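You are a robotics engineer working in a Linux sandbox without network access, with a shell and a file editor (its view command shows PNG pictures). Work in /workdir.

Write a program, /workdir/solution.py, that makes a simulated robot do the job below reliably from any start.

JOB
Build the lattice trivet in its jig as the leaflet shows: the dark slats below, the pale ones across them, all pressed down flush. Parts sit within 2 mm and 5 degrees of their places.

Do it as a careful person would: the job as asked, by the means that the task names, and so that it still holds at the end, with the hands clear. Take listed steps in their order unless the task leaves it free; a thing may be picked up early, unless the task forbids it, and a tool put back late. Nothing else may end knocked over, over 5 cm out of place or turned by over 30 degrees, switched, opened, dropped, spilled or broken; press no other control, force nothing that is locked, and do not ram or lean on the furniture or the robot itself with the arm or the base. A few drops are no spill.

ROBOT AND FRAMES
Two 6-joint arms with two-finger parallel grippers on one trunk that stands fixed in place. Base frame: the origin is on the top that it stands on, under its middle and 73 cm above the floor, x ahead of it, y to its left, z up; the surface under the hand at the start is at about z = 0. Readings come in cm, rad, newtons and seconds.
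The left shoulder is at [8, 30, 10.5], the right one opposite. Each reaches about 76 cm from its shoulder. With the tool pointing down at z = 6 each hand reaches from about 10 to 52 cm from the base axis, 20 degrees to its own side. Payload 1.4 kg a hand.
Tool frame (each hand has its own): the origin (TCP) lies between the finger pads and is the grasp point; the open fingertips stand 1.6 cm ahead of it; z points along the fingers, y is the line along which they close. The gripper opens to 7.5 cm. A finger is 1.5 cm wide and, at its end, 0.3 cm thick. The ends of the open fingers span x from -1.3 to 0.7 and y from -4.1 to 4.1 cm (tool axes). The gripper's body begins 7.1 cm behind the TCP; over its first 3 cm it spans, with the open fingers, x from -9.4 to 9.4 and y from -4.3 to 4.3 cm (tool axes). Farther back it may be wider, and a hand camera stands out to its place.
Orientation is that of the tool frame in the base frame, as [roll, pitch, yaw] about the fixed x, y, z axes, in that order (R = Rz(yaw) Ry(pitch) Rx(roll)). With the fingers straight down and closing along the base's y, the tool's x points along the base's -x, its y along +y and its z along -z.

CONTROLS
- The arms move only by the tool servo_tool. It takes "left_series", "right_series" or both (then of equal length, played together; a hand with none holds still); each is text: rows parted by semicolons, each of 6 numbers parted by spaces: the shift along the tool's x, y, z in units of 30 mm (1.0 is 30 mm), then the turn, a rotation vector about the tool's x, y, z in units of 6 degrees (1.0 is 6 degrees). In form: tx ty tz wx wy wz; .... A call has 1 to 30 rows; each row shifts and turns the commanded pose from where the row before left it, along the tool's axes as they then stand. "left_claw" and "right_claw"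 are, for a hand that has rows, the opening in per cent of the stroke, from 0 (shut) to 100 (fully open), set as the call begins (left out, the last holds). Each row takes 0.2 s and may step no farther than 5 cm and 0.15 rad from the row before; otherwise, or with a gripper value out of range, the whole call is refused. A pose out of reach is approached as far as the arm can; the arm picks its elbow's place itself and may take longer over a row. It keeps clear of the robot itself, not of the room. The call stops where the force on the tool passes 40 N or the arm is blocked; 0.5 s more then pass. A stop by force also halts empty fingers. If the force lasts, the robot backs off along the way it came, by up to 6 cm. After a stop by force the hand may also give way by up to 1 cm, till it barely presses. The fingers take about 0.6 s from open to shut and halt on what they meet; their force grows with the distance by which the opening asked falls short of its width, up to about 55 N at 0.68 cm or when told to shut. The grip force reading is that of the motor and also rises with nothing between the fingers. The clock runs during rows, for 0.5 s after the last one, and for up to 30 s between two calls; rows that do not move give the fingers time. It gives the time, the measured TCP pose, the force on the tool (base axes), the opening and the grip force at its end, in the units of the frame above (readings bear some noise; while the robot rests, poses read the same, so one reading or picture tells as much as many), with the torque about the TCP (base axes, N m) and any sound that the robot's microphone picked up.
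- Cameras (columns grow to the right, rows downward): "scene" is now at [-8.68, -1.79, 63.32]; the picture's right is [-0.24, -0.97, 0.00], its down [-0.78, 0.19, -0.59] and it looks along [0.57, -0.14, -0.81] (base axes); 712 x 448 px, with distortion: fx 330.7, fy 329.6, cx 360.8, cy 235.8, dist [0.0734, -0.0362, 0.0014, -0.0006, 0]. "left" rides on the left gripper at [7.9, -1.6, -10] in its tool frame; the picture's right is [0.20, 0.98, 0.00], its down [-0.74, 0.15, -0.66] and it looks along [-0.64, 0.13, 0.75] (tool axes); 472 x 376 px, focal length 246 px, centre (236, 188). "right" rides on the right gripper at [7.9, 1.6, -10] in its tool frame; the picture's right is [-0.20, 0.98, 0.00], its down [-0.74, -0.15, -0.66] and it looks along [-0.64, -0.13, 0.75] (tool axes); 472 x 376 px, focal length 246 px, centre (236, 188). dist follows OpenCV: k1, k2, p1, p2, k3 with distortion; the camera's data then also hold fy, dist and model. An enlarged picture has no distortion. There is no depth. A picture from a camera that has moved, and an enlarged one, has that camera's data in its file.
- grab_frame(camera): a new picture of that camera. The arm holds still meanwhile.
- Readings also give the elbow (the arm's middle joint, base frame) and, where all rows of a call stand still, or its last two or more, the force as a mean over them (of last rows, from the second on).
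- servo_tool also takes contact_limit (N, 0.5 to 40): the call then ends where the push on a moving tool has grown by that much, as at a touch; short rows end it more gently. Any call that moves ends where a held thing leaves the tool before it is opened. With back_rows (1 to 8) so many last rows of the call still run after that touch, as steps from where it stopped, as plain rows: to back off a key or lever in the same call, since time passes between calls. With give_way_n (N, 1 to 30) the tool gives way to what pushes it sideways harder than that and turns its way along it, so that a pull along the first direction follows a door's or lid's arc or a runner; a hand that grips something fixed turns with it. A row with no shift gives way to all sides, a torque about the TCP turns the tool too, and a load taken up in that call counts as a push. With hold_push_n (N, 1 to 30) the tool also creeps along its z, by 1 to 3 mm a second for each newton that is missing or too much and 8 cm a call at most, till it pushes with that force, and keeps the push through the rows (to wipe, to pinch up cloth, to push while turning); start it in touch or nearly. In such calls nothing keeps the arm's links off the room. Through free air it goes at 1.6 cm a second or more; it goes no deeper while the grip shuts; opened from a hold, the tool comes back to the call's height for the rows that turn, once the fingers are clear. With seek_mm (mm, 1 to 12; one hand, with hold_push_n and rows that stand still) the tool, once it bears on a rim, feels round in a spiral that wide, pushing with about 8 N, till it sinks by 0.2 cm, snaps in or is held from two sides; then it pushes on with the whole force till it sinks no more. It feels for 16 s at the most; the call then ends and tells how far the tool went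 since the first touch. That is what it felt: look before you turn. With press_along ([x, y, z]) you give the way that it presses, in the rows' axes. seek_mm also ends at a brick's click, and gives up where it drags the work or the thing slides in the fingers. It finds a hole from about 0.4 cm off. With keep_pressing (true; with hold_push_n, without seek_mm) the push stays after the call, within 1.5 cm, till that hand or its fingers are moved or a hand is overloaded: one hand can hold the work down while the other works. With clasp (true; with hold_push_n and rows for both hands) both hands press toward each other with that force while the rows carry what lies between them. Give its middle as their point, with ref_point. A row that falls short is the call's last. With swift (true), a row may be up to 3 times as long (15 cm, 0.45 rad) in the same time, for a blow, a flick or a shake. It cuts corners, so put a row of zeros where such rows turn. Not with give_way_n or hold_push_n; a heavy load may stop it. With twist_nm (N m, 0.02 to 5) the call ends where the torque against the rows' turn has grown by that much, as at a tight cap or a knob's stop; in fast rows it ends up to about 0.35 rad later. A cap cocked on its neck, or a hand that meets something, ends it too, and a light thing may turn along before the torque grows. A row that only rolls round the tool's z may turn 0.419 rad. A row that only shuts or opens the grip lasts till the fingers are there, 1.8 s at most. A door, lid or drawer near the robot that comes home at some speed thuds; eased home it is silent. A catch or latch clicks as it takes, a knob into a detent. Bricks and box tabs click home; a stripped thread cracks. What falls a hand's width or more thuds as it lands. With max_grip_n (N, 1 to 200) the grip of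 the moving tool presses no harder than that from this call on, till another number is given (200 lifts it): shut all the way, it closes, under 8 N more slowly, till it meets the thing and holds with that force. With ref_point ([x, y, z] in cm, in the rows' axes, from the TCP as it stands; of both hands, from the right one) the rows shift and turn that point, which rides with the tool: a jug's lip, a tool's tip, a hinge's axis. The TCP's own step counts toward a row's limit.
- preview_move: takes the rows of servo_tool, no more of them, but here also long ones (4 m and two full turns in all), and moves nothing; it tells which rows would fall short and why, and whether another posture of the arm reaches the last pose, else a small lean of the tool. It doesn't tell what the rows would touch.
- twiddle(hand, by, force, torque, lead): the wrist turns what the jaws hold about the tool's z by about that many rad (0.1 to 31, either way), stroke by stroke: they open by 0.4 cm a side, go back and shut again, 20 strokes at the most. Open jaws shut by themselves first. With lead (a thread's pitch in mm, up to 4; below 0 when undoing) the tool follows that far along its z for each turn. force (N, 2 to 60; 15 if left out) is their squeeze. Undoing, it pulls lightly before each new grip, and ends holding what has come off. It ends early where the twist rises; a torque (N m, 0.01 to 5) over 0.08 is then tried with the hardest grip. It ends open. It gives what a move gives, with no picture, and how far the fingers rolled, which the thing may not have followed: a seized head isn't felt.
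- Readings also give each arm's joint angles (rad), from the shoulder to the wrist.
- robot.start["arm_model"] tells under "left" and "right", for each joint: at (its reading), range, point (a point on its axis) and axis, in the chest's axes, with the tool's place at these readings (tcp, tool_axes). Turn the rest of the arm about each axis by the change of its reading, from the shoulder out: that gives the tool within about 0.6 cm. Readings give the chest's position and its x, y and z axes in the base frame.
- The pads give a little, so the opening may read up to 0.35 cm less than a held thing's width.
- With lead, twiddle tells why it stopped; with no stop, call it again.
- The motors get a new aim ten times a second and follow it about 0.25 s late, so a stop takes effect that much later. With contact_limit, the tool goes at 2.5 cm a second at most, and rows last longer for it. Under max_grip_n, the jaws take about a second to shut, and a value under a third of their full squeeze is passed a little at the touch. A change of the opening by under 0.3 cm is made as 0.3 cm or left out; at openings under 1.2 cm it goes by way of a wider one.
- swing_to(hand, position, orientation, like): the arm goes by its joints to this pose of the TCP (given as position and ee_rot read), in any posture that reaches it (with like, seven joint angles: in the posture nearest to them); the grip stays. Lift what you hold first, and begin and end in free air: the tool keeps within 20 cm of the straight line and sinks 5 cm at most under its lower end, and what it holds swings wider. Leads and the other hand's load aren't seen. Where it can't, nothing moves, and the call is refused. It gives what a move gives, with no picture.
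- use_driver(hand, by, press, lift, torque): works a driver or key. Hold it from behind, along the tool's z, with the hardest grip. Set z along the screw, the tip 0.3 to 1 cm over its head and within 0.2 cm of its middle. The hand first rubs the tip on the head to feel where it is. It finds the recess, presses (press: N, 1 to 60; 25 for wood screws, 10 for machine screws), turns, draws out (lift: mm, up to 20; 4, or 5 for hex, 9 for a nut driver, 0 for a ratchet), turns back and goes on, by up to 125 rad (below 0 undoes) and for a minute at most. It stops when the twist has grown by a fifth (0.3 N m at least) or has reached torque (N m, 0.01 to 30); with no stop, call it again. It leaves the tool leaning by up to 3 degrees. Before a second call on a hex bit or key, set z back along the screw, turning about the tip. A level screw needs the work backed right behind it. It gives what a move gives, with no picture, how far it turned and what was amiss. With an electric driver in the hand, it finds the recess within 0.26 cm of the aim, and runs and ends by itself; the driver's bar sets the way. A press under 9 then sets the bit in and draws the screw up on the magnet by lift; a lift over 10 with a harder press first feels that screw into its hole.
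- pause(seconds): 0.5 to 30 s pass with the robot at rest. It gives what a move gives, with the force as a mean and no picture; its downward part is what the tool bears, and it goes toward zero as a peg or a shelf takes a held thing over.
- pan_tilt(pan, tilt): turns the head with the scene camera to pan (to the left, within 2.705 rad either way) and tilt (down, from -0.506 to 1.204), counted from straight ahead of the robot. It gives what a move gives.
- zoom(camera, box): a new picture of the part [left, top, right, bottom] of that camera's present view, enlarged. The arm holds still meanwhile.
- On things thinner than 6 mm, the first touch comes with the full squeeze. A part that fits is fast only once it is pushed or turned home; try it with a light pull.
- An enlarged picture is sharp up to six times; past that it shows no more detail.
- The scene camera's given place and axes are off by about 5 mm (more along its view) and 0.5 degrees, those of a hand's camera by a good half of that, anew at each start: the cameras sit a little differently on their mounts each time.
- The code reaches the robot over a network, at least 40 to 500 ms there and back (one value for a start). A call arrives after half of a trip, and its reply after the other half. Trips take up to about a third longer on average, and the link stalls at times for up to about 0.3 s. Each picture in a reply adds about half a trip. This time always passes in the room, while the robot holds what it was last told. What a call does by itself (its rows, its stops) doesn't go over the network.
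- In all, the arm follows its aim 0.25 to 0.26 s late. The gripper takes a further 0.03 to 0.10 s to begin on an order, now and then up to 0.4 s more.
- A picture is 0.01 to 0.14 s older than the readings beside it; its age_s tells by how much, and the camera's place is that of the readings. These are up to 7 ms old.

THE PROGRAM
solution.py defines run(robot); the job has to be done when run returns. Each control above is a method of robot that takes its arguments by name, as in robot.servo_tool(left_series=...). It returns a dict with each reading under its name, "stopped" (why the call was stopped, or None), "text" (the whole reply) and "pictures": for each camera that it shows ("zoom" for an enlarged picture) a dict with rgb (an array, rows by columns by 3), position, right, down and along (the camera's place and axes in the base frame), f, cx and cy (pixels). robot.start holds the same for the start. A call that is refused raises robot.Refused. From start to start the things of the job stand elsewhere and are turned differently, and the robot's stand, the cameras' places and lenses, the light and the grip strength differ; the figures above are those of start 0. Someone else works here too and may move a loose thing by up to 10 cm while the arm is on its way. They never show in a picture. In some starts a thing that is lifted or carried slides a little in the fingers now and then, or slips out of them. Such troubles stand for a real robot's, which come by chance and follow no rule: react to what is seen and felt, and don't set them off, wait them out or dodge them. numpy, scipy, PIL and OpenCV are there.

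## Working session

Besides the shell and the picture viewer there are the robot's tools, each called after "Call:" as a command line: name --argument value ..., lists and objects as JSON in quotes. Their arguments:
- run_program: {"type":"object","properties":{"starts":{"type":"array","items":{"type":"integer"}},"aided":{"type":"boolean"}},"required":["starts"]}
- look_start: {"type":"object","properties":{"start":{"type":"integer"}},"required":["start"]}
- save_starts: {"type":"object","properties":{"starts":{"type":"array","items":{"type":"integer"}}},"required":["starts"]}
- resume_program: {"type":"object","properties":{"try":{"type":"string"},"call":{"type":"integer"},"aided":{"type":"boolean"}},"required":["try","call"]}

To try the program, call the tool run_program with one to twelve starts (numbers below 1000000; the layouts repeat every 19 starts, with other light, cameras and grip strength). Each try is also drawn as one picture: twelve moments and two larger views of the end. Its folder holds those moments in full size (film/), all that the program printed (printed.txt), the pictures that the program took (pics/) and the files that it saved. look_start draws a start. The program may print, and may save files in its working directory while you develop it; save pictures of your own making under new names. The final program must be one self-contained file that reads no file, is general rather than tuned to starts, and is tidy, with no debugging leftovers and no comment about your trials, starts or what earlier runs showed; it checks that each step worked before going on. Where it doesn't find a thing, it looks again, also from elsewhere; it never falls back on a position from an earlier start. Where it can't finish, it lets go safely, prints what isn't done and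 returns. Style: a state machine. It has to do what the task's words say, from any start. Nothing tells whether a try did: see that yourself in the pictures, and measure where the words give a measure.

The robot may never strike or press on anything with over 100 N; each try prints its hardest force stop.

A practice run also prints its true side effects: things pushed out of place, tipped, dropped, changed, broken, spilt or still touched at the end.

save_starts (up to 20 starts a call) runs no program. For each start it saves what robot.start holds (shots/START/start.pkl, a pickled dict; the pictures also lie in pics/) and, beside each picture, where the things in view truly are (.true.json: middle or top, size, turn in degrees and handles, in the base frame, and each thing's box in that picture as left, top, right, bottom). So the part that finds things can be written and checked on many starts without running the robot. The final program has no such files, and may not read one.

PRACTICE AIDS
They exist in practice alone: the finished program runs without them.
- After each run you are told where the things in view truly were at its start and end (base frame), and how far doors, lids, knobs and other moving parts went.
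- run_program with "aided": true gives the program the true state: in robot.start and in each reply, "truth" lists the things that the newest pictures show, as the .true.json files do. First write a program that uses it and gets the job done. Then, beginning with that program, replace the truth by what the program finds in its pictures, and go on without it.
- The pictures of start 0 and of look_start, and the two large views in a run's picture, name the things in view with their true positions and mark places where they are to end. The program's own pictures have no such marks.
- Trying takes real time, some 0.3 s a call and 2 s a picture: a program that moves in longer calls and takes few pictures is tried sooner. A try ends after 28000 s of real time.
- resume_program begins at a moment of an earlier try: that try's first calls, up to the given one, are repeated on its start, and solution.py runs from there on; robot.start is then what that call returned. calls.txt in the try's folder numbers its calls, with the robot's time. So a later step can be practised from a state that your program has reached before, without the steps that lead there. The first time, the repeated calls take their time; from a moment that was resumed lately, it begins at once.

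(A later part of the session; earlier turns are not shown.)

```bash
cd /workdir; ls; wc -l src/*; cat src/60_job.py
```

```text
__pycache__
build.sh
exp
pics
runs
shots
solution.py
src
start0
tmp
  198 src/10_geometry.py
  197 src/20_vision.py
  340 src/30_survey.py
  325 src/40_arm.py
  228 src/50_plan.py
  511 src/60_job.py
   23 src/90_rec.py
 1822 total
# --------------------------------------------------------- the state machine

PATIENCE, MOST_STEPS = 32, 400
# The head camera checks the work after each layer, and after the first pale slat, which can tip a dark one.
CHECKPOINTS = (4, 5, 9)
# Where one attempt after another aims a slat: along it toward the hand camera, and across it.
SEATING_AIMS = ((0.06, 0), (0.18, 0), (-0.12, 0), (0.06, 0.13), (0.06, -0.13), (0.35, 0), (-0.3, 0))
PATIENCE = 20  #D


class Job:
    """Each state is a method that does one step, checks it and returns the next state."""

    def __init__(self, robot):
        self.robot, self.head = robot, Head(robot)
        self.arms = [Arm(robot, 'left'), Arm(robot, 'right')]
        self.random = np.random.default_rng(0)
        self.jig, self.furniture, self.loose, self.seated = None, [], [], []
        self.arm = self.plan = None
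        self.surveyed = False
        self.setbacks = self.failures = self.failures_at_grasp = 0

    def run(self):
        state = self.unfold
        for _ in range(MOST_STEPS):
            if state is None or self.setbacks >= PATIENCE:
                break
            dbg(self, '>', state.__name__)  #D
            try:
                state = state()
            except (Trouble, self.robot.Refused, ValueError) as trouble:
                self.note_setback(trouble)
                state = self.recover
        if state is not None:
            self.give_up()
        missing = [slot.kind.name for slot in SLOTS if slot not in self.seated]
        print('Not done, still to be set: ' + ', '.join(missing) if missing else 'The trivet is built.')

    def note_setback(self, what):
        print('Setback: %s.' % what)
        dbg(self, 'TROUBLE', what)  #D
        self.note_detour()

    def note_detour(self):
        self.setbacks += 1
        self.failures += 1

    # What is known.

    def things(self, but=None):
        return without(assembly(self.seated, self.jig) + self.furniture + self.loose, but)

    def next_slots(self):
        """The empty slots of the leaflet's earliest unfinished step."""
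        empty = [slot for slot in SLOTS if slot not in self.seated]
        return [slot for slot in empty if slot.step == empty[0].step]

    def unseen(self):
        """The kinds of the slats that are neither seated, nor in a hand, nor known to lie somewhere."""
        kinds = [slot.kind for slot in SLOTS if slot not in self.seated]
        for slat in self.loose + [arm.load for arm in self.arms if arm.load]:
            if slat.shape in kinds:
                kinds.remove(slat.shape)
        return kinds

    def is_astray(self, slat):
        """Whether a slat lies on the jig or on another slat."""
        below = [Thing(JIG, self.jig)] + [s for s in without(self.loose, slat) if s.pose[2, 3] < slat.pose[2, 3] - 0.3]
        line = apply(slat.pose, np.linspace(-0.48, 0.48, 40)[:, None] * slat.shape.length * EX)
        return (ground_under(line, below) > 0).any()

    def other(self, arm):
        return without(self.arms, arm)[0]

    def jitter(self):
        """A random cost that grows with each failure in a row, so that another way gets its turn."""
        return self.random.uniform(0, min(self.failures, 4) * 0.7)

    # Small steps shared by the states.

    def park(self, arm):
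        if abs(arm.aim - PARKED).max() > 0.1:
            other = self.other(arm)
            things = (self.things() if self.jig is not None else []) + other.as_things(other.joints, other.gap)
            if other.load:
                things.append(Thing(other.load.shape, other.tool @ other.load.pose))
            arm.travel(PARKED, things)

    def take_turn(self, arm):
        self.park(self.other(arm))
        self.arm, self.surveyed = arm, False
        return arm

    def grasp(self, arm, slat):
        """Shuts the fingers on a slat that lies between them."""
        held = inv(arm.tool) @ slat.pose
        quarter = quarter_turns(-held[2, :3])
        arm.set_gap(0)
        dbg(self, 'gap', arm.gap, 'held', held[:3, 3])  #D
        if not -0.4 < arm.gap - width(quarter) < 0.15:
            raise Trouble('the fingers did not close on the %s as they should' % slat.shape.name)
        along = unit(held[:3, 0] * [1, 0, 1])
        across = EY * np.sign(held[1, 1 + quarter % 2])
        third = np.cross(along, across)
        R = np.c_[along, -third, across] if quarter % 2 else np.c_[along, across, third]
        arm.load = Thing(slat.shape, pose(held[:3, 3] * [1, 0, 1], R))
        self.failures_at_grasp = self.failures

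    def regard_load(self, arm):
        """Looks how the slat sits in the hand; returns the view and the slat's pose."""
        view, kind = arm.look(), arm.load.shape
        expected = Thing(kind, arm.tool @ arm.load.pose)
        if length_in_view(kind, inv(arm.load.pose)) < LEAST_IN_VIEW:
            return view, expected
        fit = fit_held(view, expected, arm.tool)
        dbg(self, 'held q %.2f/%d' % (fit.quality, fit.count), vd(arm.tool @ arm.load.pose, fit.pose), view=view, things=[Thing(kind, fit.pose)])  #D
        if fit.quality < GOOD_HELD:
            raise Trouble('the %s is not seen in the %s hand' % (kind.name, arm.name))
        arm.load = Thing(kind, inv(arm.tool) @ fit.pose)
        return view, Thing(kind, fit.pose)

    def regard_jig(self, view, guess, slat, reach):
        """The jig's pose as this hand's camera sees it."""
        fit = fit_jig(view, guess, reach, seated=self.seated, others=[slat] + self.loose,
                      spread=(0.5, 0.5, 0.3, 0.01, 0.01, 0.03), keep=1)
        if reach > 1:
            fit = best_of_aliases(view, fit, self.seated, [slat] + self.loose)
        dbg(self, 'jig q %.2f/%d' % (fit.quality, fit.count), fit.pose is not None and vd(self.jig, fit.pose), view=view, things=fit.pose is not None and assembly(self.seated, fit.pose) + [slat])  #D
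        if fit.quality < GOOD_JIG or np.linalg.norm(fit.pose[:3, 3] - guess[:3, 3]) > reach + 0.4:
            raise Trouble('the jig is not where it was')
        return fit.pose

    def let_go(self, arm, gap):
        """Opens the fingers without pressing, and lifts the hand off."""
        arm.follow([arm.joints], gap, rest=3)
        arm.load = None
        arm.slide_to(pose(EZ * 2.5) @ arm.tool)

    # The states.

    def unfold(self):
        for arm in self.arms:
            arm.follow([arm.raised(arm.aim, 5), PARKED])
        return self.survey

    def survey(self):
        """With both arms out of the way, finds everything anew with the head camera."""
        for arm in self.arms:
            self.park(arm)
        for pan in np.roll(Head.PANS, -(self.failures // 3)):
            view = self.head.look(float(pan))
            fit = find_jig(view, self.seated, self.jig)
            if fit.quality > GOOD_JIG:
                break
        else:
            raise Trouble('the jig is not to be seen')
        dbg(self, 'survey jig q %.2f' % fit.quality, self.jig is not None and vd(self.jig, fit.pose))  #D
        last, self.jig = self.jig, self.head.level(view, fit.pose, self.jig)
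        for arm in self.arms:
            arm.calibrated |= self.jig is last and len(arm.sightings) >= 4
        self.furniture = find_boards(view, self.jig) + find_leaflet(view, self.jig, assembly(self.seated, self.jig))
        self.loose = []
        self.inspect(view)
        self.loose += find_slats(view, self.unseen(), jig_colour(view, self.jig), self.things())
        dbg(self, 'survey', len(self.furniture), len(self.seated), [(s.shape.name, s.pose[:3, 3], attitude(s.pose)) for s in self.loose], view=view, things=self.things())  #D
        self.surveyed = True
        return self.calibrate

    def inspect(self, view):
        """Checks the slots that are being filled, and the uppermost layer that has slats in it."""
        for slot in [slot for slot in self.seated if slot.kind.look == 'pale'] + self.next_slots():
            self.inspect_slot(view, slot)
        if all(slot.kind.look == 'dark' for slot in self.seated):
            for slot in list(self.seated):
                self.inspect_slot(view, slot)

    def inspect_slot(self, view, slot):
        """A slat that lies in its slot but does not sit flush counts as loose."""
        was_seated, self.seated = slot in self.seated, without(self.seated, slot)
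        fit = fit_slot(view, slot, self.jig, assembly(self.seated, self.jig) + self.loose)
        dbg(self, 'inspect', SLOTS.index(slot), was_seated, 'q %.2f' % fit.quality, fit.pose is not None and end_offsets(slot.kind, fit.pose, self.jig @ slot.pose).ravel())  #D
        if fit.quality > GOOD_SLAT and has_slat_colour(view, slot.kind, fit.pose, jig_colour(view, self.jig)):
            if is_seated(fit, slot, self.jig, FLUSH_BY_HEAD):
                self.seated = sorted(self.seated + [slot], key=SLOTS.index)
            elif slot.kind in self.unseen():
                self.loose.append(Thing(slot.kind, fit.pose))
        if was_seated and slot not in self.seated:
            self.note_setback('a %s does not sit in its place' % slot.kind.name)

    def calibrate(self):
        """Each hand looks at the jig from several sides, to learn where its readings put it wrong.

        The result counts once the next survey has shown that the jig stood still meanwhile.
        """
        arms = [arm for arm in self.arms if not arm.calibrated]
        for arm in arms:
            self.take_turn(arm).forget_calibration()
            for q in calibration_postures(arm, self.jig, self.things()):
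                arm.travel(q, self.things(), OPEN)
                view = arm.look()
                reach, turns = (2.5, (-2, 0, 2)) if arm.sightings else (5, (-6, -3, 0, 3, 6))
                fit = fit_jig(view, self.jig, reach, np.array(turns) * DEG, self.seated, self.loose)
                if not arm.sightings:
                    fit = best_of_aliases(view, fit, self.seated, self.loose)
                dbg(self, 'calib q %.2f' % fit.quality, fit.pose is not None and vd(view.camera, self.jig @ inv(fit.pose) @ view.camera), fit.pose is not None and vd(self.jig, fit.pose))  #D
                if fit.quality < GOOD_JIG:
                    continue
                if np.linalg.norm(fit.pose[:3, 3] - self.jig[:3, 3]) > reach:
                    arm.forget_calibration()
                    break
                arm.reference = jig_colour(view, fit.pose)
                arm.calibrate(self.jig @ inv(fit.pose) @ view.camera)
            if len(arm.sightings) < 4:
                arm.forget_calibration()
                raise Trouble('the %s hand does not see the jig where it was' % arm.name)
        return self.survey if arms else self.choose

    def choose(self):
        """Decides which slat is taken next, by which hand and how."""
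        for arm in self.arms:
            if arm.load:
                self.take_turn(arm)
                return self.deliver
        slots = self.next_slots()
        if not self.surveyed and len(self.seated) in CHECKPOINTS:
            return self.survey
        if not slots:
            return None
        astray = sorted(filter(self.is_astray, self.loose), key=lambda slat: slat.pose[2, 3])
        slats = astray[-1:] or [slat for slat in self.loose if slat.shape is slots[0].kind]
        if not slats:
            return self.search if self.surveyed else self.survey
        picks = self.picks(slats)
        upright = [pick for pick in picks if attitude(pick.slat.pose) == 0]
        fixed = assembly(self.seated, self.jig) + self.furniture
        self.plan = (cheapest(upright, lambda pick: best_seat(
            pick.arm, pick.grip, [s for s in slots if s.kind is pick.slat.shape], self.jig, fixed)[0])
            or cheapest(upright, lambda pick: 0) or self.pick_for_handover(picks) or cheapest(picks, lambda pick: 0))
        if self.plan:
            dbg(self, 'plan', self.plan.arm.name, self.plan.slat.shape.name, 'att', attitude(self.plan.slat.pose), 'cost %.1f' % self.plan.cost, 'grip', self.plan.grip[:3, 3], self.plan.grip[:3, 2], self.plan.opening)  #D
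            return self.pick
        self.plan = slats
        return self.make_room

    def make_room(self):
        """No hand can grip these slats as they lie: plans to take a neighbour away, or to push one into the open."""
        slats = self.plan
        points = np.vstack([apply(slat.pose, slat_points(slat.shape)) for slat in slats])
        neighbours = [slat for slat in self.loose
                      if box_distance(apply(inv(slat.pose), points), slat.shape.boxes).min() < 1.5]
        self.plan = cheapest(self.picks(neighbours), lambda pick: 0)
        if self.plan:
            return self.pick
        for slat in slats:
            self.plan = plan_push(self.arms, slat, self.things(slat))
            if self.plan:
                return self.push
        raise Trouble('no hand can get at the %s' % slats[0].shape.name)

    def picks(self, slats):
        return [pick._replace(cost=pick.cost + self.jitter())
                for slat in slats for arm in self.arms for pick in pick_ups(arm, slat, self.things(slat))]

    def receiving_grips(self, taker, kind):
        slots = [slot for slot in self.next_slots() if slot.kind is kind]
        direct = slots and seating_grips(taker, slots, self.jig, assembly(self.seated, self.jig) + self.furniture)
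        return direct + [(cost + 6, grip) for cost, grip in grips(kind, 0, (1.2,))]

    def pick_for_handover(self, picks):
        """The best of the picks that leaves the other hand room to take the slat over."""
        options = {}
        for pick in sorted(picks, key=lambda p: p.cost + 0.5 * abs(abs(p.grip[0, 3]) - 5))[:12]:
            taker, kind = self.other(pick.arm), pick.slat.shape
            if taker not in options:
                options[taker] = self.receiving_grips(taker, kind)
            if plan_handover(pick.arm, Thing(kind, inv(pick.grip)), taker, options[taker], self.things(), self.random):
                return pick
        return None

    def search(self):
        """Looks with the hand cameras for a slat that the head camera does not show."""
        kind = self.next_slots()[0].kind
        for arm in self.arms:
            for q in search_postures(self.take_turn(arm), self.things()):
                arm.travel(q, self.things(), OPEN)
                self.loose += find_slats(arm.look(), self.unseen(), arm.reference, self.things())
                if any(slat.shape is kind for slat in self.loose):
                    return self.choose
        self.setbacks += 5
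        raise Trouble('a %s is nowhere to be seen' % kind.name)

    def regard_lying(self, arm, slat, expected, tolerance):
        """The pose of a lying slat as this hand's camera sees it, less a slight roll that the pads will undo."""
        view = arm.look()
        fit = fit_lying(view, Thing(slat.shape, expected), self.things(slat))
        dbg(self, 'lying q %.2f/%d' % (fit.quality, fit.count), fit.pose is not None and vd(expected, fit.pose), view=view, things=[Thing(slat.shape, fit.pose)])  #D
        if fit.quality < GOOD_HELD or (abs(end_offsets(slat.shape, fit.pose, expected)) > tolerance).any():
            raise Trouble('the %s is not where it was' % slat.shape.name)
        return fit.pose @ turn('x', to_vector(inv(fit.pose) @ expected)[3])

    def reach_for(self, arm, slat, grip, opening, height):
        """Brings the hand to this height over its grip on a lying slat, and returns the slat's pose."""
        lookout = arm.raised(arm.joints_for(slat.pose @ grip), STAND_OFF)
        gap = OPEN if arm.clearance(lookout, self.things(), OPEN) > 1 else opening
        self.take_turn(arm).travel(lookout, self.things(), gap)
        seen = self.regard_lying(arm, slat, slat.pose, 1.5)
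        above = pose(EZ * height) @ seen @ grip
        arm.slide_to(above, opening)
        if not (arm.settle(above, [EZ * TIP], 0.12) or arm.settle(above, [EZ * TIP], 0.4, rounds=0)):
            raise Trouble('the %s hand does not get over the %s' % (arm.name, slat.shape.name))
        self.regard_lying(arm, slat, seen, (1.2, 0.7, 0.7))
        return seen

    def pick(self):
        _, arm, slat, grip, opening = self.plan
        seen = self.reach_for(arm, slat, grip, opening, 1.8)
        goal = seen @ grip
        arm.slide_to(goal)
        if abs(arm.tool[2, 3] - goal[2, 3]) > 0.15:
            arm.settle(goal, [EZ * TIP], 0.04, rounds=1)
        dbg(self, 'at grasp', arm.tool[:3, 3] - goal[:3, 3], vd(goal, arm.tool))  #D
        if arm.tool[2, 3] > goal[2, 3] + 0.4:
            raise Trouble('the fingers did not get down beside the %s' % slat.shape.name)
        self.grasp(arm, Thing(slat.shape, seen))
        self.loose = without(self.loose, slat)
        arm.slide_to(pose(EZ * 3) @ goal)
        self.regard_load(arm)
        return self.deliver

    def deliver(self):
        """Decides what becomes of the slat in the hand."""
        arm = self.arm
        slots = [slot for slot in self.next_slots() if slot.kind is arm.load.shape]
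        if not slots or any(map(self.is_astray, self.loose)) or self.failures > self.failures_at_grasp + 1:
            return self.lay_down
        if arm.quarter:
            return self.hand_over
        cost, *self.plan = best_seat(arm, inv(arm.load.pose), slots, self.jig, self.things(), least=0.05)
        return self.seat if cost < np.inf else self.lay_down

    def hand_over(self):
        """Turns a slat upright by passing it to the other hand, which takes it from its upper side."""
        giver, taker, things = self.arm, self.other(self.arm), self.things()
        kind = giver.load.shape
        plan = plan_handover(giver, giver.load, taker, self.receiving_grips(taker, kind), things, self.random)
        if not plan:
            self.note_setback('the %s cannot be handed over' % kind.name)
            return self.lay_down
        giver.travel(giver.joints_for(plan.place @ inv(giver.load.pose)), things)
        before = giver.load.pose
        _, slat = self.regard_load(giver)
        if abs(to_vector(inv(giver.load.pose) @ before) * [1, 1, 1, 5, 5, 5]).max() > 0.7:
            return self.hand_over
        in_the_way = giver.as_things(giver.joints, giver.gap)
        lookout = taker.joints_for(slat.pose @ plan.grip @ pose(-EZ * STAND_OFF))
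        taker.travel(lookout, things + in_the_way + [slat], OPEN)
        view = taker.look()
        guesses = [slat.pose] + view.search(kind, [slat.pose], view.across_view(1.8, 0.15), in_the_way, keep=5)
        fit = best_fit(view.refine(kind, T, [0.6, 0.6, 0.4, 0.02, 0.02, 0.03], in_the_way) for T in guesses)
        dbg(self, 'offered q %.2f/%d' % (fit.quality, fit.count), fit.pose is not None and vd(slat.pose, fit.pose), view=view, things=[Thing(kind, fit.pose), Thing(kind, slat.pose)][:1] + in_the_way)  #D
        if fit.quality < GOOD_HELD:
            raise Trouble('the %s hand does not see the %s held out to it' % (taker.name, kind.name))
        goal = fit.pose @ plan.grip
        taker.slide_to(goal @ pose(-EZ * 2), RECEIVE)
        taker.slide_to(goal)
        taker.settle(goal, [EZ * TIP], 0.1, rounds=2)
        dbg(self, 'at take', vd(goal, taker.tool))  #D
        self.grasp(taker, Thing(kind, fit.pose))
        gap, giver.load, self.arm = giver.gap + 1.6, None, taker
        giver.set_gap(gap)
        giver.slide_to(giver.tool @ pose(-EZ * STAND_OFF))
        self.park(giver)
        self.regard_load(taker)
        return self.deliver

    def seat(self):
        """Lines the slat up over its slot by the hand camera and presses it down; tries again if it sticks."""
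        arm, (slot, place) = self.arm, self.plan
        halts = [HIGH + 0.4] * (slot.kind.look == 'pale') + [slot.catch + 0.35]
        ends = np.outer([-0.5, 0.5], EX * slot.kind.length)

        def tool_for(height, aside=(0, 0)):
            return jig @ place @ pose([*aside, height]) @ inv(arm.load.pose)

        def line_up(T, tolerance, rounds):
            return arm.settle(T, apply(arm.load.pose, ends), tolerance, rounds)

        def look(reach):
            view, slat = self.regard_load(arm)
            seen = self.regard_jig(view, jig, slat, reach)
            dbg(self, '   ERR', end_offsets(slot.kind, slat.pose, seen @ place).ravel(), 'lead', (arm.aim - arm.joints) / DEG, 'F', arm.force)  #D
            return seen, end_offsets(slot.kind, slat.pose, seen @ place)

        jig = self.jig
        arm.travel(arm.raised(arm.joints_for(tool_for(halts[0])), 4.5 - halts[0]), self.things())
        jig, _ = look(1.5)
        for along, across in SEATING_AIMS:
            if stance_cost(arm, self.jig @ place @ inv(arm.load.pose), self.things(), THICK, least=0.02) == np.inf:
                break
            arm.slide_to(tool_for(halts[0]))
            line_up(tool_for(halts[0]), 0.15, 1)
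            jig, _ = look(0.8)
            aside = along * np.sign(arm.load.pose[0, 0]), across
            stations = [tool_for(height, aside) for height in halts]
            if all(line_up(T, 0.07, 8) or line_up(T, 0.12, 3) for T in stations):
                dbg(self, '   settled', end_offsets(slot.kind, arm.tool @ arm.load.pose, jig @ place).ravel())  #D
                arm.slide_to(tool_for(slot.catch - 0.55, aside), step=0.2)
                dbg(self, '   plunged', end_offsets(slot.kind, arm.tool @ arm.load.pose, jig @ place).ravel(), arm.force)  #D
                for force in (4, 9):
                    arm.press(force)
                    dbg(self, '   pressed', end_offsets(slot.kind, arm.tool @ arm.load.pose, jig @ place).ravel(), arm.force)  #D
                jig, offsets = look(0.8)
                arm.follow([arm.joints])
                if offsets[:, 2].mean() < 0.76 * slot.catch and abs(offsets[:, :2]).max() < 0.5:
                    self.let_go(arm, RELEASE)
                    self.plan = slot, jig
                    return self.verify
            arm.slide_to(pose(EZ * (tool_for(halts[0] + 1)[2, 3] - arm.tool[2, 3])) @ arm.tool)
        self.note_setback('the %s does not go into its slot' % slot.kind.name)
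        return self.lay_down

    def verify(self):
        """Looks whether the slat stayed in its place when the hand let go."""
        arm, (slot, jig) = self.arm, self.plan
        arm.follow([arm.raised(arm.aim, 3)], OPEN, rest=3)
        view = arm.look()
        jig = self.regard_jig(view, jig, Thing(slot.kind, jig @ slot.pose), 0.8)
        fit = fit_slot(view, slot, jig, assembly(self.seated, jig))
        dbg(self, 'verify', SLOTS.index(slot), 'q %.2f' % fit.quality, fit.pose is not None and end_offsets(slot.kind, fit.pose, jig @ slot.pose).ravel(), view=view, things=[Thing(slot.kind, fit.pose)])  #D
        if fit.quality < GOOD_SLAT:
            raise Trouble('the %s is not seen in its slot' % slot.kind.name)
        if is_seated(fit, slot, jig, FLUSH_BY_HAND):
            self.seated.append(slot)
            self.failures = 0
        else:
            self.note_setback('the %s does not sit flush' % slot.kind.name)
            self.loose.append(Thing(slot.kind, self.jig @ inv(jig) @ fit.pose))
        return self.choose

    def lay_down(self):
        """Puts the slat on free ground, where a hand that can seat it can take it up."""
        arm, things = self.arm, self.things()
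        kind, quarter = arm.load.shape, arm.quarter
        slots = [slot for slot in self.next_slots() if slot.kind is kind]
        next_grips = [(cost + self.jitter(), taker, grip) for taker in self.arms if slots and not quarter
                      for cost, grip in seating_grips(taker, slots, self.jig, things)[:10]]
        place = plan_lay(arm, things, next_grips)
        if place is None:
            place = plan_lay(arm, things)
        if place is None:
            raise Trouble('there is no room to put the %s down' % kind.name)
        dbg(self, 'lay at', place[:3, 3], heading(place) / DEG)  #D
        arm.travel(arm.raised(arm.joints_for(place @ inv(arm.load.pose)), 3), things)
        with contextlib.suppress(Trouble):
            self.regard_load(arm)
        arm.slide_to(pose(-EZ * 0.4) @ place @ inv(arm.load.pose), step=0.5)
        self.let_go(arm, width(quarter) + 1.5)
        self.loose.append(Thing(kind, place))
        self.note_detour()
        return self.choose if self.failures < 3 else self.survey

    def push(self):
        """Pushes a slat that lies too close to something into the open."""
        arm, slat, touch, shift = self.plan
        dbg(self, 'push', arm.name, shift, touch[:3, 3])  #D
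        start = self.reach_for(arm, slat, touch, 0, 2.2) @ touch
        arm.slide_to(start, step=0.5)
        dbg(self, 'at push', arm.tool[:3, 3] - start[:3, 3], arm.force)  #D
        arm.slide_to(pose(shift + unit(shift) * RUN_UP) @ start, step=0.4)
        dbg(self, 'pushed', arm.tool[:3, 3] - start[:3, 3], arm.force)  #D
        arm.slide_to(pose(EZ * 3 - unit(shift) * 0.5) @ arm.tool)
        self.loose = without(self.loose, slat) + [Thing(slat.shape, pose(shift) @ slat.pose)]
        self.note_detour()
        return self.survey

    def recover(self):
        """Feels what the hands still hold and draws them back from where they stand."""
        reply = self.robot.pause(seconds=1)
        for arm in self.arms:
            arm.take(reply)
            if arm.load and not -0.4 < arm.gap - width(arm.quarter) < 0.15:
                arm.load = None
        for arm in sorted(self.arms, key=lambda a: bool(a.load)):
            if abs(arm.aim - PARKED).max() > 0.1:
                if not arm.load:
                    arm.follow([arm.joints], min(arm.gap + 1.2, OPEN), rest=3)
                    arm.follow([arm.joints_for(arm.tool @ pose(-EZ * back)) for back in (1, 2, 3)])
                elif arm.tool[2, 3] < 10:
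                    arm.follow([arm.raised(arm.joints, height) for height in (1, 2, 3)])
        return self.survey

    def give_up(self):
        """Puts down what the hands hold and moves them clear, as far as that can be done."""
        with contextlib.suppress(Trouble, self.robot.Refused):
            self.recover()
        for arm in sorted(self.arms, key=lambda a: bool(a.load)):
            with contextlib.suppress(Trouble, self.robot.Refused):
                if arm.load:
                    self.take_turn(arm)
                    self.lay_down()
                self.park(arm)


def run(robot):
    robot = Rec(robot)  #D
    try:  #D
        Job(robot).run()  #D
    finally:  #D
        robot.save()  #D
    return  #D
    Job(robot).run()
```

```bash
cd /workdir; cat src/40_arm.py; cat src/10_geometry.py
```

```text
# ------------------------------------------------------------------- the arms

LIMITS = np.array([[-2.58, -1.536, 0.035, -1.536, 0.035, -2.059], [3.02, 2.06, 3.05, 1.536, 3.107, 2.059]])
PARKED = np.array([-1.7, 0.15, 1.45, 1.4, np.pi / 2, 0])
DOWN = pose(R=np.diag([-1.0, 1, -1]))
OPEN, TIP = 7.5, 1.6
MOST_LEAD = 2 * DEG
STIFFNESS = np.array([8000, 8000, 8000, 1000, 1000, 1000])  # N cm per rad
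UPPER_ARM, FOREARM, WRIST, HAND = 26.4, np.array([-6, 0, 24.5]), 7.4, np.array([4.4, 0, 16.62])

# Sections of a finger: z in the tool frame, its ends along x and its thickness.
FINGER = np.array([(1.6, -0.55, 0.62, 0.27), (1.1, -0.95, 0.64, 0.33), (0.6, -1.35, 0.65, 0.42), (0, -1.85, 0.65, 0.52),
                   (-1.15, -2.8, 0.66, 0.72), (-2.3, -3.9, 0.7, 1.2), (-4.6, -6.8, 1.0, 2.2), (-6.5, -9.4, 1.5, 2.9)])


def make_fingertips():
    """The outline of the open fingers as the hand camera sees it."""
    edges = []
    for side in (-1, 1):
        a, b, c, d, e, f = np.array([(0.55, 0, 1.6), (-0.53, 0, 1.62), (-2.57, 0, -0.93), (0.64, 0.27, 1.42),
                                     (0.66, 0.72, -1.15), (0.69, 2.15, -4.63)]) * [1, side, 1] + EY * side * OPEN / 2
        edges += [(a, b, -side * EY, EZ, 0), (b, c, -side * EY, unit(EZ - EX), 0),
                  (d, e, EX, side * EY, 0), (e, f, EX, side * EY, 0)]
    return Shape('finger', edges, [[(-9, -4, -30), (0, 4, -20)]], spacing=0.15)


FINGERTIPS = make_fingertips()
TRUNK = [[(-6, -6, 0), (6, 6, 60)], [(0, 24, 0), (12, 36, 16)], [(0, -36, 0), (12, -24, 16)],
         [(1, 19, 0), (11, 41, 0.6)], [(1, -41, 0), (11, -19, 0.6)]]
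FIXTURES = [Thing(Shape('robot', [], TRUNK), pose())]


def finger_points(gap, side):
    return np.array([(x, side * (gap / 2 + y), z) for z, low, high, thick in FINGER
                     for x in np.linspace(low, high, 2 + int(min(high - low, 4) / 0.9)) for y in (0, thick)])


def hand_points(gap):
    body = list(itertools.product(np.linspace(-9.4, 9.4, 7), (-4.3, 0, 4.3), (-7.1, -11.5)))
    return np.vstack([finger_points(gap, -1), finger_points(gap, 1), body])


def hand_shape(gap):
    boxes = [[(-9.4, -4.3, -11.5), (9.9, 4.3, -6.5)], [(-9, -4.3, -21), (0, 4.3, -11.5)]]
    for front, (back, low, high, thick) in zip(FINGER[:, 0], FINGER[1:]):
        boxes += [[(low, y, back), (high, y + thick, front)] for y in (-gap / 2 - thick, gap / 2)]
    return Shape('robot', [], boxes)


def slat_points(kind):
    along = np.linspace(-kind.length / 2, kind.length / 2, int(kind.length) + 1)
    return np.array(list(itertools.product(along, (-THICK / 2, THICK / 2), (-HIGH / 2, HIGH / 2))))


def distance_from(things, points, radii=0.0):
    """How far the points (or balls) keep from the things and the table."""
    nearest = (points[:, 2] - radii).min()
    for thing in things:
        local, boxes = apply(inv(thing.pose), points), thing.shape.boxes
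        rough = box_distance(local, np.array([[boxes[:, 0].min(0), boxes[:, 1].max(0)]])) - radii
        close = rough < min(nearest, 3)
        if close.any():
            nearest = min(nearest, (box_distance(local[close], boxes) - (radii + 0 * rough)[close]).min())
    return min(nearest, 3)


class Trouble(Exception):
    """A step did not work as planned."""


class Arm:
    """One arm: its readings, the model that turns them into true poses, and its moves."""

    ERROR_SPREAD = np.array([0.035] * 6 + [0.01] * 3 + [0.8, 0.8, 0.15, 0.002, 0.002] + [0.05] * 3 + [0.004] * 3)

    def __init__(self, robot, name):
        self.robot, self.name, self.side = robot, name, 1 if name == 'left' else -1
        along = unit(np.array([-0.643, 0.134 * self.side, 0.754]))
        right = unit(np.cross(along, EZ))
        self.fingertip_mount = pose([7.89, -1.655 * self.side, -9.885], np.c_[right, np.cross(along, right), along])
        self.load = self.reference = None
        self.forget_calibration()
        self.take(robot.start)
        self.aim = self.joints

    # Kinematics as the motors see them.

    def links(self, q):
        """The elbow, the two wrist joints and the tool's pose."""
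        R = rot('z', -self.side * q[0])
        elbow = [6, 30 * self.side, 10.5] + R @ (2 * EX + rot('y', q[1]) @ EZ * UPPER_ARM)
        pitch = elbow + R @ rot('y', q[1] + q[2]) @ FOREARM
        R = R @ rot('y', q[1] + q[2] + q[3])
        wrist = pitch + R @ EZ * WRIST
        R = R @ rot('x', self.side * (np.pi / 2 - q[4])) @ rot('z', -self.side * q[5])
        return elbow, pitch, wrist, pose(wrist + R @ HAND, R)

    def nominal(self, q):
        return self.links(q)[-1]

    def solve(self, T):
        w = T[:3, 3] - T[:3, :3] @ HAND - [6, 30 * self.side, 10.5]
        azimuth = np.arctan2(w[1], w[0])
        R = rot('z', -azimuth) @ T[:3, :3]
        pitch = np.arctan2(R[0, 2], R[2, 2]) % (2 * np.pi)
        out, up = np.hypot(*w[:2]) - 2 - WRIST * np.sin(pitch), w[2] - WRIST * np.cos(pitch)
        forearm = np.linalg.norm(FOREARM)
        cosine = (out ** 2 + up ** 2 - UPPER_ARM ** 2 - forearm ** 2) / (2 * UPPER_ARM * forearm)
        bend = np.arccos(np.clip(cosine, -1, 1))
        shoulder = np.arctan2(out, up) - np.arctan2(forearm * np.sin(bend), UPPER_ARM + forearm * np.cos(bend))
        elbow = bend - np.arctan2(FOREARM[0], FOREARM[2])
        return np.array([-self.side * azimuth, shoulder, elbow, pitch - shoulder - elbow,
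                         np.pi / 2 + self.side * np.arcsin(R[1, 2]), -self.side * np.arctan2(R[1, 0], R[1, 1])])

    # The true pose: joint offsets, sag, the base's place and the camera's mount are estimated.

    def bends(self, q, errors):
        fore = np.sin(q[1] + q[2] - 0.24)
        return errors[:6] + np.r_[0, errors[6:9] * [np.sin(q[1]) + 0.7 * fore, fore, np.sin(q[1:4].sum())], 0, 0]

    def tool_at(self, q, errors=None):
        errors = self.errors if errors is None else errors
        return from_vector(np.r_[errors[9:14], 0]) @ self.nominal(q + self.bends(q, errors))

    def mount(self, errors=None):
        return from_vector((self.errors if errors is None else errors)[14:]) @ self.fingertip_mount

    def joints_for(self, T):
        q = self.solve(inv(from_vector(np.r_[self.errors[9:14], 0])) @ T)
        return q - self.bends(q - self.bends(q, self.errors), self.errors)

    def margins(self, q):
        """How far the posture keeps from the ends of the joints' travel and from a stretched elbow."""
        return np.concatenate([q - LIMITS[0], LIMITS[1] - q, [(q[2] - 0.5) / 3, (2.7 - q[2]) / 3]])

    def margin(self, q):
        return self.margins(q).min()

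    @property
    def tool(self):
        return self.tool_at(self.joints)

    @property
    def quarter(self):
        """The attitude that the slat in the hand has when the tool points down."""
        return quarter_turns(-self.load.pose[2, :3])

    def forget_calibration(self):
        self.errors, self.sightings, self.calibrated = np.zeros(len(self.ERROR_SPREAD)), [], False

    def calibrate(self, camera):
        """Refits the model to all true camera poses seen so far, the present one included."""
        self.sightings.append((self.joints, camera))

        def misfit(errors):
            gaps = [to_vector(inv(self.tool_at(q, errors)) @ seen @ inv(self.mount(errors)))
                    for q, seen in self.sightings]
            return np.r_[np.ravel(gaps / np.array([0.06, 0.06, 0.06, 0.003, 0.003, 0.005])), errors / self.ERROR_SPREAD]

        self.errors = least_squares(misfit, self.errors, x_scale=self.ERROR_SPREAD).x

    # The hand camera.

    def look(self):
        """A picture from the hand camera, with the hand itself left out of all fits."""
        picture = self.robot.grab_frame(camera=self.name)['pictures'][self.name]
        if not self.sightings:
            view = View(picture, self.fingertip_mount)
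            guesses = view.search(FINGERTIPS, [pose()], view.across_view(1.4, 0.08))
            fit = best_fit(view.refine(FINGERTIPS, T, [0.4] * 3 + [0.004] * 3, prior=pose()) for T in guesses)
            if fit.quality > 0.5:
                self.fingertip_mount = inv(fit.pose) @ self.fingertip_mount
        view = View(picture, self.tool @ self.mount())
        for side in (-1, 1):
            points = finger_points(self.gap, side)
            for part in (points[:, 2] > -1.2, points[:, 2] < -1.1):
                view.hide(apply(self.tool, points[part]))
        view.hidden[285:] = 1
        return view

    # Keeping clear.

    def clearance(self, q, things, gap, load=None):
        """How far the arm, with the fingers so far open and a slat in them, keeps from the things."""
        T = self.tool_at(q)
        elbow, pitch, wrist, _ = self.links(q)
        balls = np.vstack([np.linspace(elbow, pitch, 5), wrist, apply(T, [-4.4, 0, -13])])
        points = hand_points(gap)
        if load:
            points = np.vstack([points, apply(load.pose, slat_points(load.shape))])
        things = things + FIXTURES
        return min(distance_from(things, apply(T, points)), distance_from(things, balls, 4.5))

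    def as_things(self, q, gap):
        """The arm in this posture as something that the other arm has to keep clear of."""
        elbow, pitch, wrist, _ = self.links(q)
        forearm = Shape('robot', [], [(point - 4, point + 4) for point in [*np.linspace(elbow, pitch, 5), wrist]])
        return [Thing(hand_shape(gap), self.tool_at(q)), Thing(forearm, pose())]

    def raised(self, q, height):
        """The posture that much higher; the tool leans outward and draws back where the arm needs it."""
        T = pose(EZ * height) @ self.tool_at(q)
        out = rot('z', -self.side * q[0])
        lean = back = 0
        for _ in range(60):
            R = out @ rot('y', -lean) @ out.T @ T[:3, :3]
            higher = self.joints_for(pose(T[:3, 3] - back * out[:, 0], R))
            if higher[3] > LIMITS[1, 3] - 0.03:
                lean += 1.5 * DEG
            elif higher[2] < min(q[2], 0.6) - 0.05:
                back += 0.2
            else:
                break
        return higher

    def between(self, a, b, pace=1.0):
        """Postures along the straight way through joint space, about a row apart."""
        d = to_vector(inv(self.nominal(a)) @ self.nominal(b))
        count = max(np.linalg.norm(d[:3]) / 2.8, np.linalg.norm(d[3:]) / 0.1, abs(b - a).max() / 0.08) / pace
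        return list(np.linspace(a, b, int(count) + 2)[1:])

    def is_free(self, path, things, gap, need):
        return all(self.margin(q) > -0.015 and self.clearance(q, things, gap, self.load) > need for q in path)

    def exits(self, q, things, gap):
        """Free ways from a posture into the open: upward, or back along the tool, and on to the folded arm."""
        need = min(self.clearance(q, things, gap, self.load) - 0.3, 1.0)
        heights = np.arange(1.5, 17, 1.5)
        ways = [[q]]
        for chain in ((self.raised(q, h) for h in heights),
                      (self.joints_for(self.tool_at(q) @ pose(-EZ * h)) for h in heights)):
            chain = list(itertools.takewhile(lambda p: self.is_free([p], things, gap, need), chain))
            ways += [[q] + chain[:n] for n in sorted({2, 3, 5, 7, len(chain)}) if 0 < n <= len(chain)]
        for way in ways[::-1]:
            fold = self.between(way[-1], np.r_[q[0], PARKED[1:5], q[5]])
            if self.is_free(fold, things, gap, need):
                return ways + [way + fold]
        return ways

    def route(self, goal, things, gap):
        """A free way to the goal: straight if it can be, else out, across and in."""
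        pairs = list(itertools.product(self.exits(self.aim, things, gap), self.exits(goal, things, gap)))
        pairs.sort(key=lambda pair: len(pair[0]) + len(pair[1]))
        for need in (2.4, 1.0, 0.4):
            for out, back in pairs:
                across = self.between(out[-1], back[-1])
                if self.is_free([out[-1]] + across[::-1], things, gap, need):
                    return out[1:] + across + back[-2::-1]
        raise Trouble('no free way for the %s arm' % self.name)

    # Moving.

    def take(self, reply):
        read = lambda key: reply['%s_%s' % (self.name, key)]
        self.joints = self.solve(pose(read('position'), Rotation.from_euler('xyz', read('ee_rot')).as_matrix()))
        self.gap, self.angles = read('finger_gap'), list(read('joint angles'))
        self.force = np.array(read('wrist_force'))  #D

    def send(self, path, gap=None):
        """One call that runs through the postures, one a row. Returns why it was stopped, if it was."""
        poses = [self.nominal(q) for q in [self.aim] + path]
        rows = [to_vector(inv(a) @ b) / np.repeat([3, 6 * DEG], 3) for a, b in zip(poses, poses[1:])]
        options = {self.name + '_series': '; '.join(' '.join('%.5f' % v for v in row) for row in rows)}
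        if gap is not None:
            options[self.name + '_claw'] = float(np.clip(gap / OPEN * 100, 0, 100))
        reply = self.robot.servo_tool(**options)
        self.take(reply)
        stopped = reply['stopped'] or next((key for key in reply if 'out of reach' in key), None)
        self.aim = path[-1]
        if stopped:
            self.reset_aim()
        return stopped

    def reset_aim(self):
        """After a stop the commanded pose is not known: this commands the pose in which the arm stands."""
        self.aim, T = self.joints, self.nominal(self.joints)
        with contextlib.suppress(self.robot.Refused):
            self.take(self.robot.swing_to(hand=self.name, position=T[:3, 3].tolist(), like=self.angles,
                                          orientation=Rotation.from_matrix(T[:3, :3]).as_euler('xyz').tolist()))

    def follow(self, path, gap=None, rest=1):
        """Runs through the postures and rests for some rows. Raises Trouble if the arm was stopped on the way."""
        steps = [self.aim]
        for q in path:
            steps += self.between(steps[-1], np.clip(q, LIMITS[0] + 0.004, LIMITS[1] - 0.004), pace=1.15)
        steps = steps[1:] + steps[-1:] * rest
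        for first in range(0, len(steps), 30):
            stopped = self.send(steps[first:first + 30], gap)
            if stopped:
                raise Trouble('the %s arm was stopped (%s)' % (self.name, stopped))

    def set_gap(self, gap):
        self.follow([], gap, rest=4)

    def travel(self, goal, things, gap=None):
        self.follow(self.route(goal, things, self.gap if gap is None else gap), gap, rest=2)

    def slide_to(self, T, gap=None, step=0.8):
        """Moves the tool along a straight line, keeping the lead that the command has over the readings."""
        lead = np.clip(self.aim - self.joints, -MOST_LEAD / 2, MOST_LEAD / 2)
        start = self.tool
        d = to_vector(inv(start) @ T)
        count = int(max(np.linalg.norm(d[:3]), np.linalg.norm(d[3:]) * 20) / step) + 1
        path = [self.joints_for(start @ from_vector(d * k / count)) + lead for k in range(1, count + 1)]
        self.follow(path, gap, rest=2)

    def settle(self, T, points, tolerance, rounds=4):
        """Corrects for friction till these points of the tool stand over their places at T; tells if they do."""
        goal = self.joints_for(T)
        for left in range(rounds, -1, -1):
            miss = apply(self.tool, points) - apply(T, points)
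            if np.linalg.norm(miss * [1, 1, 0.25], axis=1).max() < tolerance:
                return True
            if left:
                self.follow([goal + np.clip(self.aim - self.joints, -MOST_LEAD, MOST_LEAD)])
        return False

    def lead_for(self, q, force):
        """By how much the command has to lead the soft joints, for the fingertips to push with this force."""
        tips = np.array([apply(self.nominal(q + step), EZ * TIP) for step in np.eye(7, 6, -1) * 1e-3])
        return (tips[1:] - tips[0]) / 1e-3 @ force / STIFFNESS

    def press(self, force):
        """Presses straight down where the hand stands; a command that merely lies deeper would also push sideways."""
        self.follow([self.joints + self.lead_for(self.joints, -EZ * force)], rest=2)
"""Builds the lattice trivet in its jig.

Lengths are in cm, angles in rad and poses are 4 x 4 matrices. The head camera
finds the jig and the slats, each arm is calibrated against the jig with its
hand camera, and a state machine (class Job) then sets one slat after another.
"""
import contextlib
import itertools
from collections import namedtuple

import cv2
import numpy as np
from scipy.optimize import least_squares
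from scipy.spatial.transform import Rotation

# ------------------------------------------------------------------ geometry

EX, EY, EZ = np.eye(3)
DEG = np.pi / 180


def rot(axis, angle):
    """Rotation matrix about the axis 'x', 'y' or 'z'."""
    c, s = np.cos(angle), np.sin(angle)
    i, j = {'x': (1, 2), 'y': (2, 0), 'z': (0, 1)}[axis]
    R = np.eye(3)
    R[i, i], R[i, j], R[j, i], R[j, j] = c, -s, s, c
    return R


def pose(position=(0, 0, 0), R=None):
    T = np.eye(4)
    T[:3, 3] = position
    if R is not None:
        T[:3, :3] = R
    return T


def turn(axis, angle):
    return pose(R=rot(axis, angle))


HALF_TURN = turn('z', np.pi)


def inv(T):
    return pose(-T[:3, :3].T @ T[:3, 3], T[:3, :3].T)


def apply(T, points):
    return np.asarray(points) @ T[:3, :3].T + T[:3, 3]


def from_vector(d):
    """Pose from a shift and a rotation vector."""
    return pose(d[:3], cv2.Rodrigues(np.array(d[3:], float))[0])


def to_vector(T):
    return np.r_[T[:3, 3], Rotation.from_matrix(T[:3, :3]).as_rotvec()]


def unit(v):
    return v / np.maximum(np.linalg.norm(v, axis=-1, keepdims=True), 1e-9)


def heading(T):
    return np.arctan2(T[1, 0], T[0, 0])


def levelled(T, z):
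    return pose([T[0, 3], T[1, 3], z], rot('z', heading(T)))


def box_distance(points, boxes):
    """Signed distance of each point from the nearest of the boxes (low, high corner)."""
    q = np.maximum(boxes[:, 0] - points[:, None], points[:, None] - boxes[:, 1])
    return (np.linalg.norm(np.maximum(q, 0), axis=2) + np.minimum(q.max(2), 0)).min(1)


def crosses(starts, ends, boxes):
    """Whether each segment passes through one of the boxes."""
    way = (ends - starts)[:, None] + 1e-9
    a, b = (boxes[:, 0] - starts[:, None]) / way, (boxes[:, 1] - starts[:, None]) / way
    enter, leave = np.minimum(a, b).max(2), np.maximum(a, b).min(2)
    return ((enter < leave) & (leave > 0) & (enter < 1)).any(1)


# -------------------------------------------------------------------- models

THICK, HIGH, NOTCH, PITCH = 1.2, 2.2, 1.3, 4.0
JIG_TOP, GROOVE_DEPTH, BOARD_TOP = 3.9, 0.5, 0.9


class Shape:
    """A rigid thing: points on its edges, to find it, and boxes that fill it.

    An edge is given by its ends, the normals of its two faces and its bevel.
    A bevel has two borders; the points of an edge stand for them by turns.
    """

    def __init__(self, look, edges, boxes, spacing=0.4):
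        rows = []
        for p, q, face_a, face_b, bevel in edges:
            p, q = np.array(p, float), np.array(q, float)
            length = np.linalg.norm(q - p)
            count = max(4 if abs(p[1] - q[1]) == THICK else 1, round((length - 0.3) / spacing))
            for k in range(count):
                point = p + (0.15 + (k + 0.5) / count * (length - 0.3)) * unit(q - p)
                rows.append(np.r_[point, unit(q - p), face_a, face_b, bevel, k % 2])
        self.look, self.edges, self.boxes = look, np.array(rows), np.array(boxes, float)


class Slat(Shape):
    """A kind of slat. Its x runs along it; its z points up in the finished trivet."""

    def __init__(self, name, look, length, notches):
        self.name, self.length = name, length
        self.notches = (np.arange(notches) - (notches - 1) / 2) * PITCH
        up = 1 if look == 'dark' else -1
        cuts = np.r_[-length / 2, (self.notches[:, None] + [-NOTCH / 2, NOTCH / 2]).ravel(), length / 2]
        profile = [(cuts[0], -1)]
        for i in range(len(cuts) - 1):
            profile += [(cuts[i], 1 - i % 2), (cuts[i + 1], 1 - i % 2)]
        profile = np.array([(x, 0, z * up * HIGH / 2) for x, z in profile + [(cuts[-1], -1)]])
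        ahead = np.roll(profile, -1, 0)
        normals = up * np.cross(unit(ahead - profile), EY)
        edges = []
        for p, q, normal, before in zip(profile, ahead, normals, np.roll(normals, 1, 0)):
            for side in (-EY, EY):
                edges.append((p + side * THICK / 2, q + side * THICK / 2, normal, side, 0.08))
            if p[2]:
                edges.append((p - EY * THICK / 2, p + EY * THICK / 2, normal, before, 0.12))
        spans = [(cuts[0], cuts[-1], -up)] + [(a, b, up) for a, b in cuts.reshape(-1, 2)]
        boxes = [[(a, -THICK / 2, min(0, z * HIGH / 2)), (b, THICK / 2, max(0, z * HIGH / 2))] for a, b, z in spans]
        super().__init__(look, edges, boxes)
        self.upper_part = Shape(look, [e for e in edges if e[0][2] + e[1][2] > -HIGH / 2 - 0.1], boxes)


LONG_DARK = Slat('long dark slat', 'dark', 21.0, 5)
SHORT_DARK = Slat('short dark slat', 'dark', 13.5, 3)
LONG_PALE = Slat('long pale slat', 'pale', 17.5, 4)
SHORT_PALE = Slat('short pale slat', 'pale', 9.5, 2)


class Slot:
    """The place of a slat in the jig's frame, and the leaflet's step that fills it.

    A slat that is a little off its place is caught at the height 'catch' above it.
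    """

    def __init__(self, step, kind, place):
        self.step, self.kind, self.pose = step, kind, place
        self.catch = GROOVE_DEPTH if kind.look == 'dark' else HIGH / 2


SEAT = HIGH / 2 - GROOVE_DEPTH
SLOTS = ([Slot(step, kind, pose([0, v, SEAT]))
          for step, kind, v in ((1, LONG_DARK, -2), (1, LONG_DARK, 2), (2, SHORT_DARK, -6), (2, SHORT_DARK, 6))]
         + [Slot(step, kind, pose([u, 0, SEAT], rot('z', np.pi / 2)))
            for step, kind, u in ((3, LONG_PALE, 0), (4, LONG_PALE, -4), (4, LONG_PALE, 4),
                                  (5, SHORT_PALE, -8), (5, SHORT_PALE, 8))])


def rim(x, y, half_x, half_y, outward=1):
    """The four upper edges of a block (outward = 1) or of a pocket (-1)."""
    corners = np.array([(x + i * half_x, y + j * half_y, 0) for i, j in ((1, -1), (1, 1), (-1, 1), (-1, -1))])
    return [(p, q, EZ, outward * np.cross(unit(q - p), EZ), 0) for p, q in zip(corners, np.roll(corners, -1, 0))]


def make_jig():
    """The jig; its origin is the middle of its top and its x runs along the dark slats."""
    grooves = np.array([(0, s.pose[1, 3], s.kind.length / 2 + 0.05, 0.65) if s.kind.look == 'dark'
                        else (s.pose[0, 3], 0, 0.8, s.kind.length / 2 + 0.25) for s in SLOTS])
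    edges = rim(0, 0, 13, 10.5) + [e for groove in grooves for e in rim(*groove, outward=-1)]
    jig = Shape('jig', edges, [[(-13, -10.5, -JIG_TOP), (13, 10.5, 0)]], spacing=0.5)
    near = (abs(jig.edges[:, None, :2] - grooves[:, :2]) < grooves[:, 2:] + 0.15).all(2)
    jig.edges = jig.edges[near.sum(1) < 2]
    return jig


JIG = make_jig()
BOARD = Shape('board', rim(0, 0, 12.5, 15.5), [[(-12.5, -15.5, -BOARD_TOP), (12.5, 15.5, 0)]], spacing=0.8)
LEAFLET = Shape('leaflet', rim(6, 0, 6, 21)[1:], [[(0, -21, -1), (31, 21, 0)]], spacing=0.8)
LEAFLET_SLOPE = 62 * DEG

Thing = namedtuple('Thing', 'shape pose')


def without(things, thing):
    return [other for other in things if other is not thing]


def assembly(slots, jig=np.eye(4)):
    """The jig with the slats that sit in these slots."""
    return [Thing(JIG, jig)] + [Thing(slot.kind, jig @ slot.pose) for slot in slots]
```

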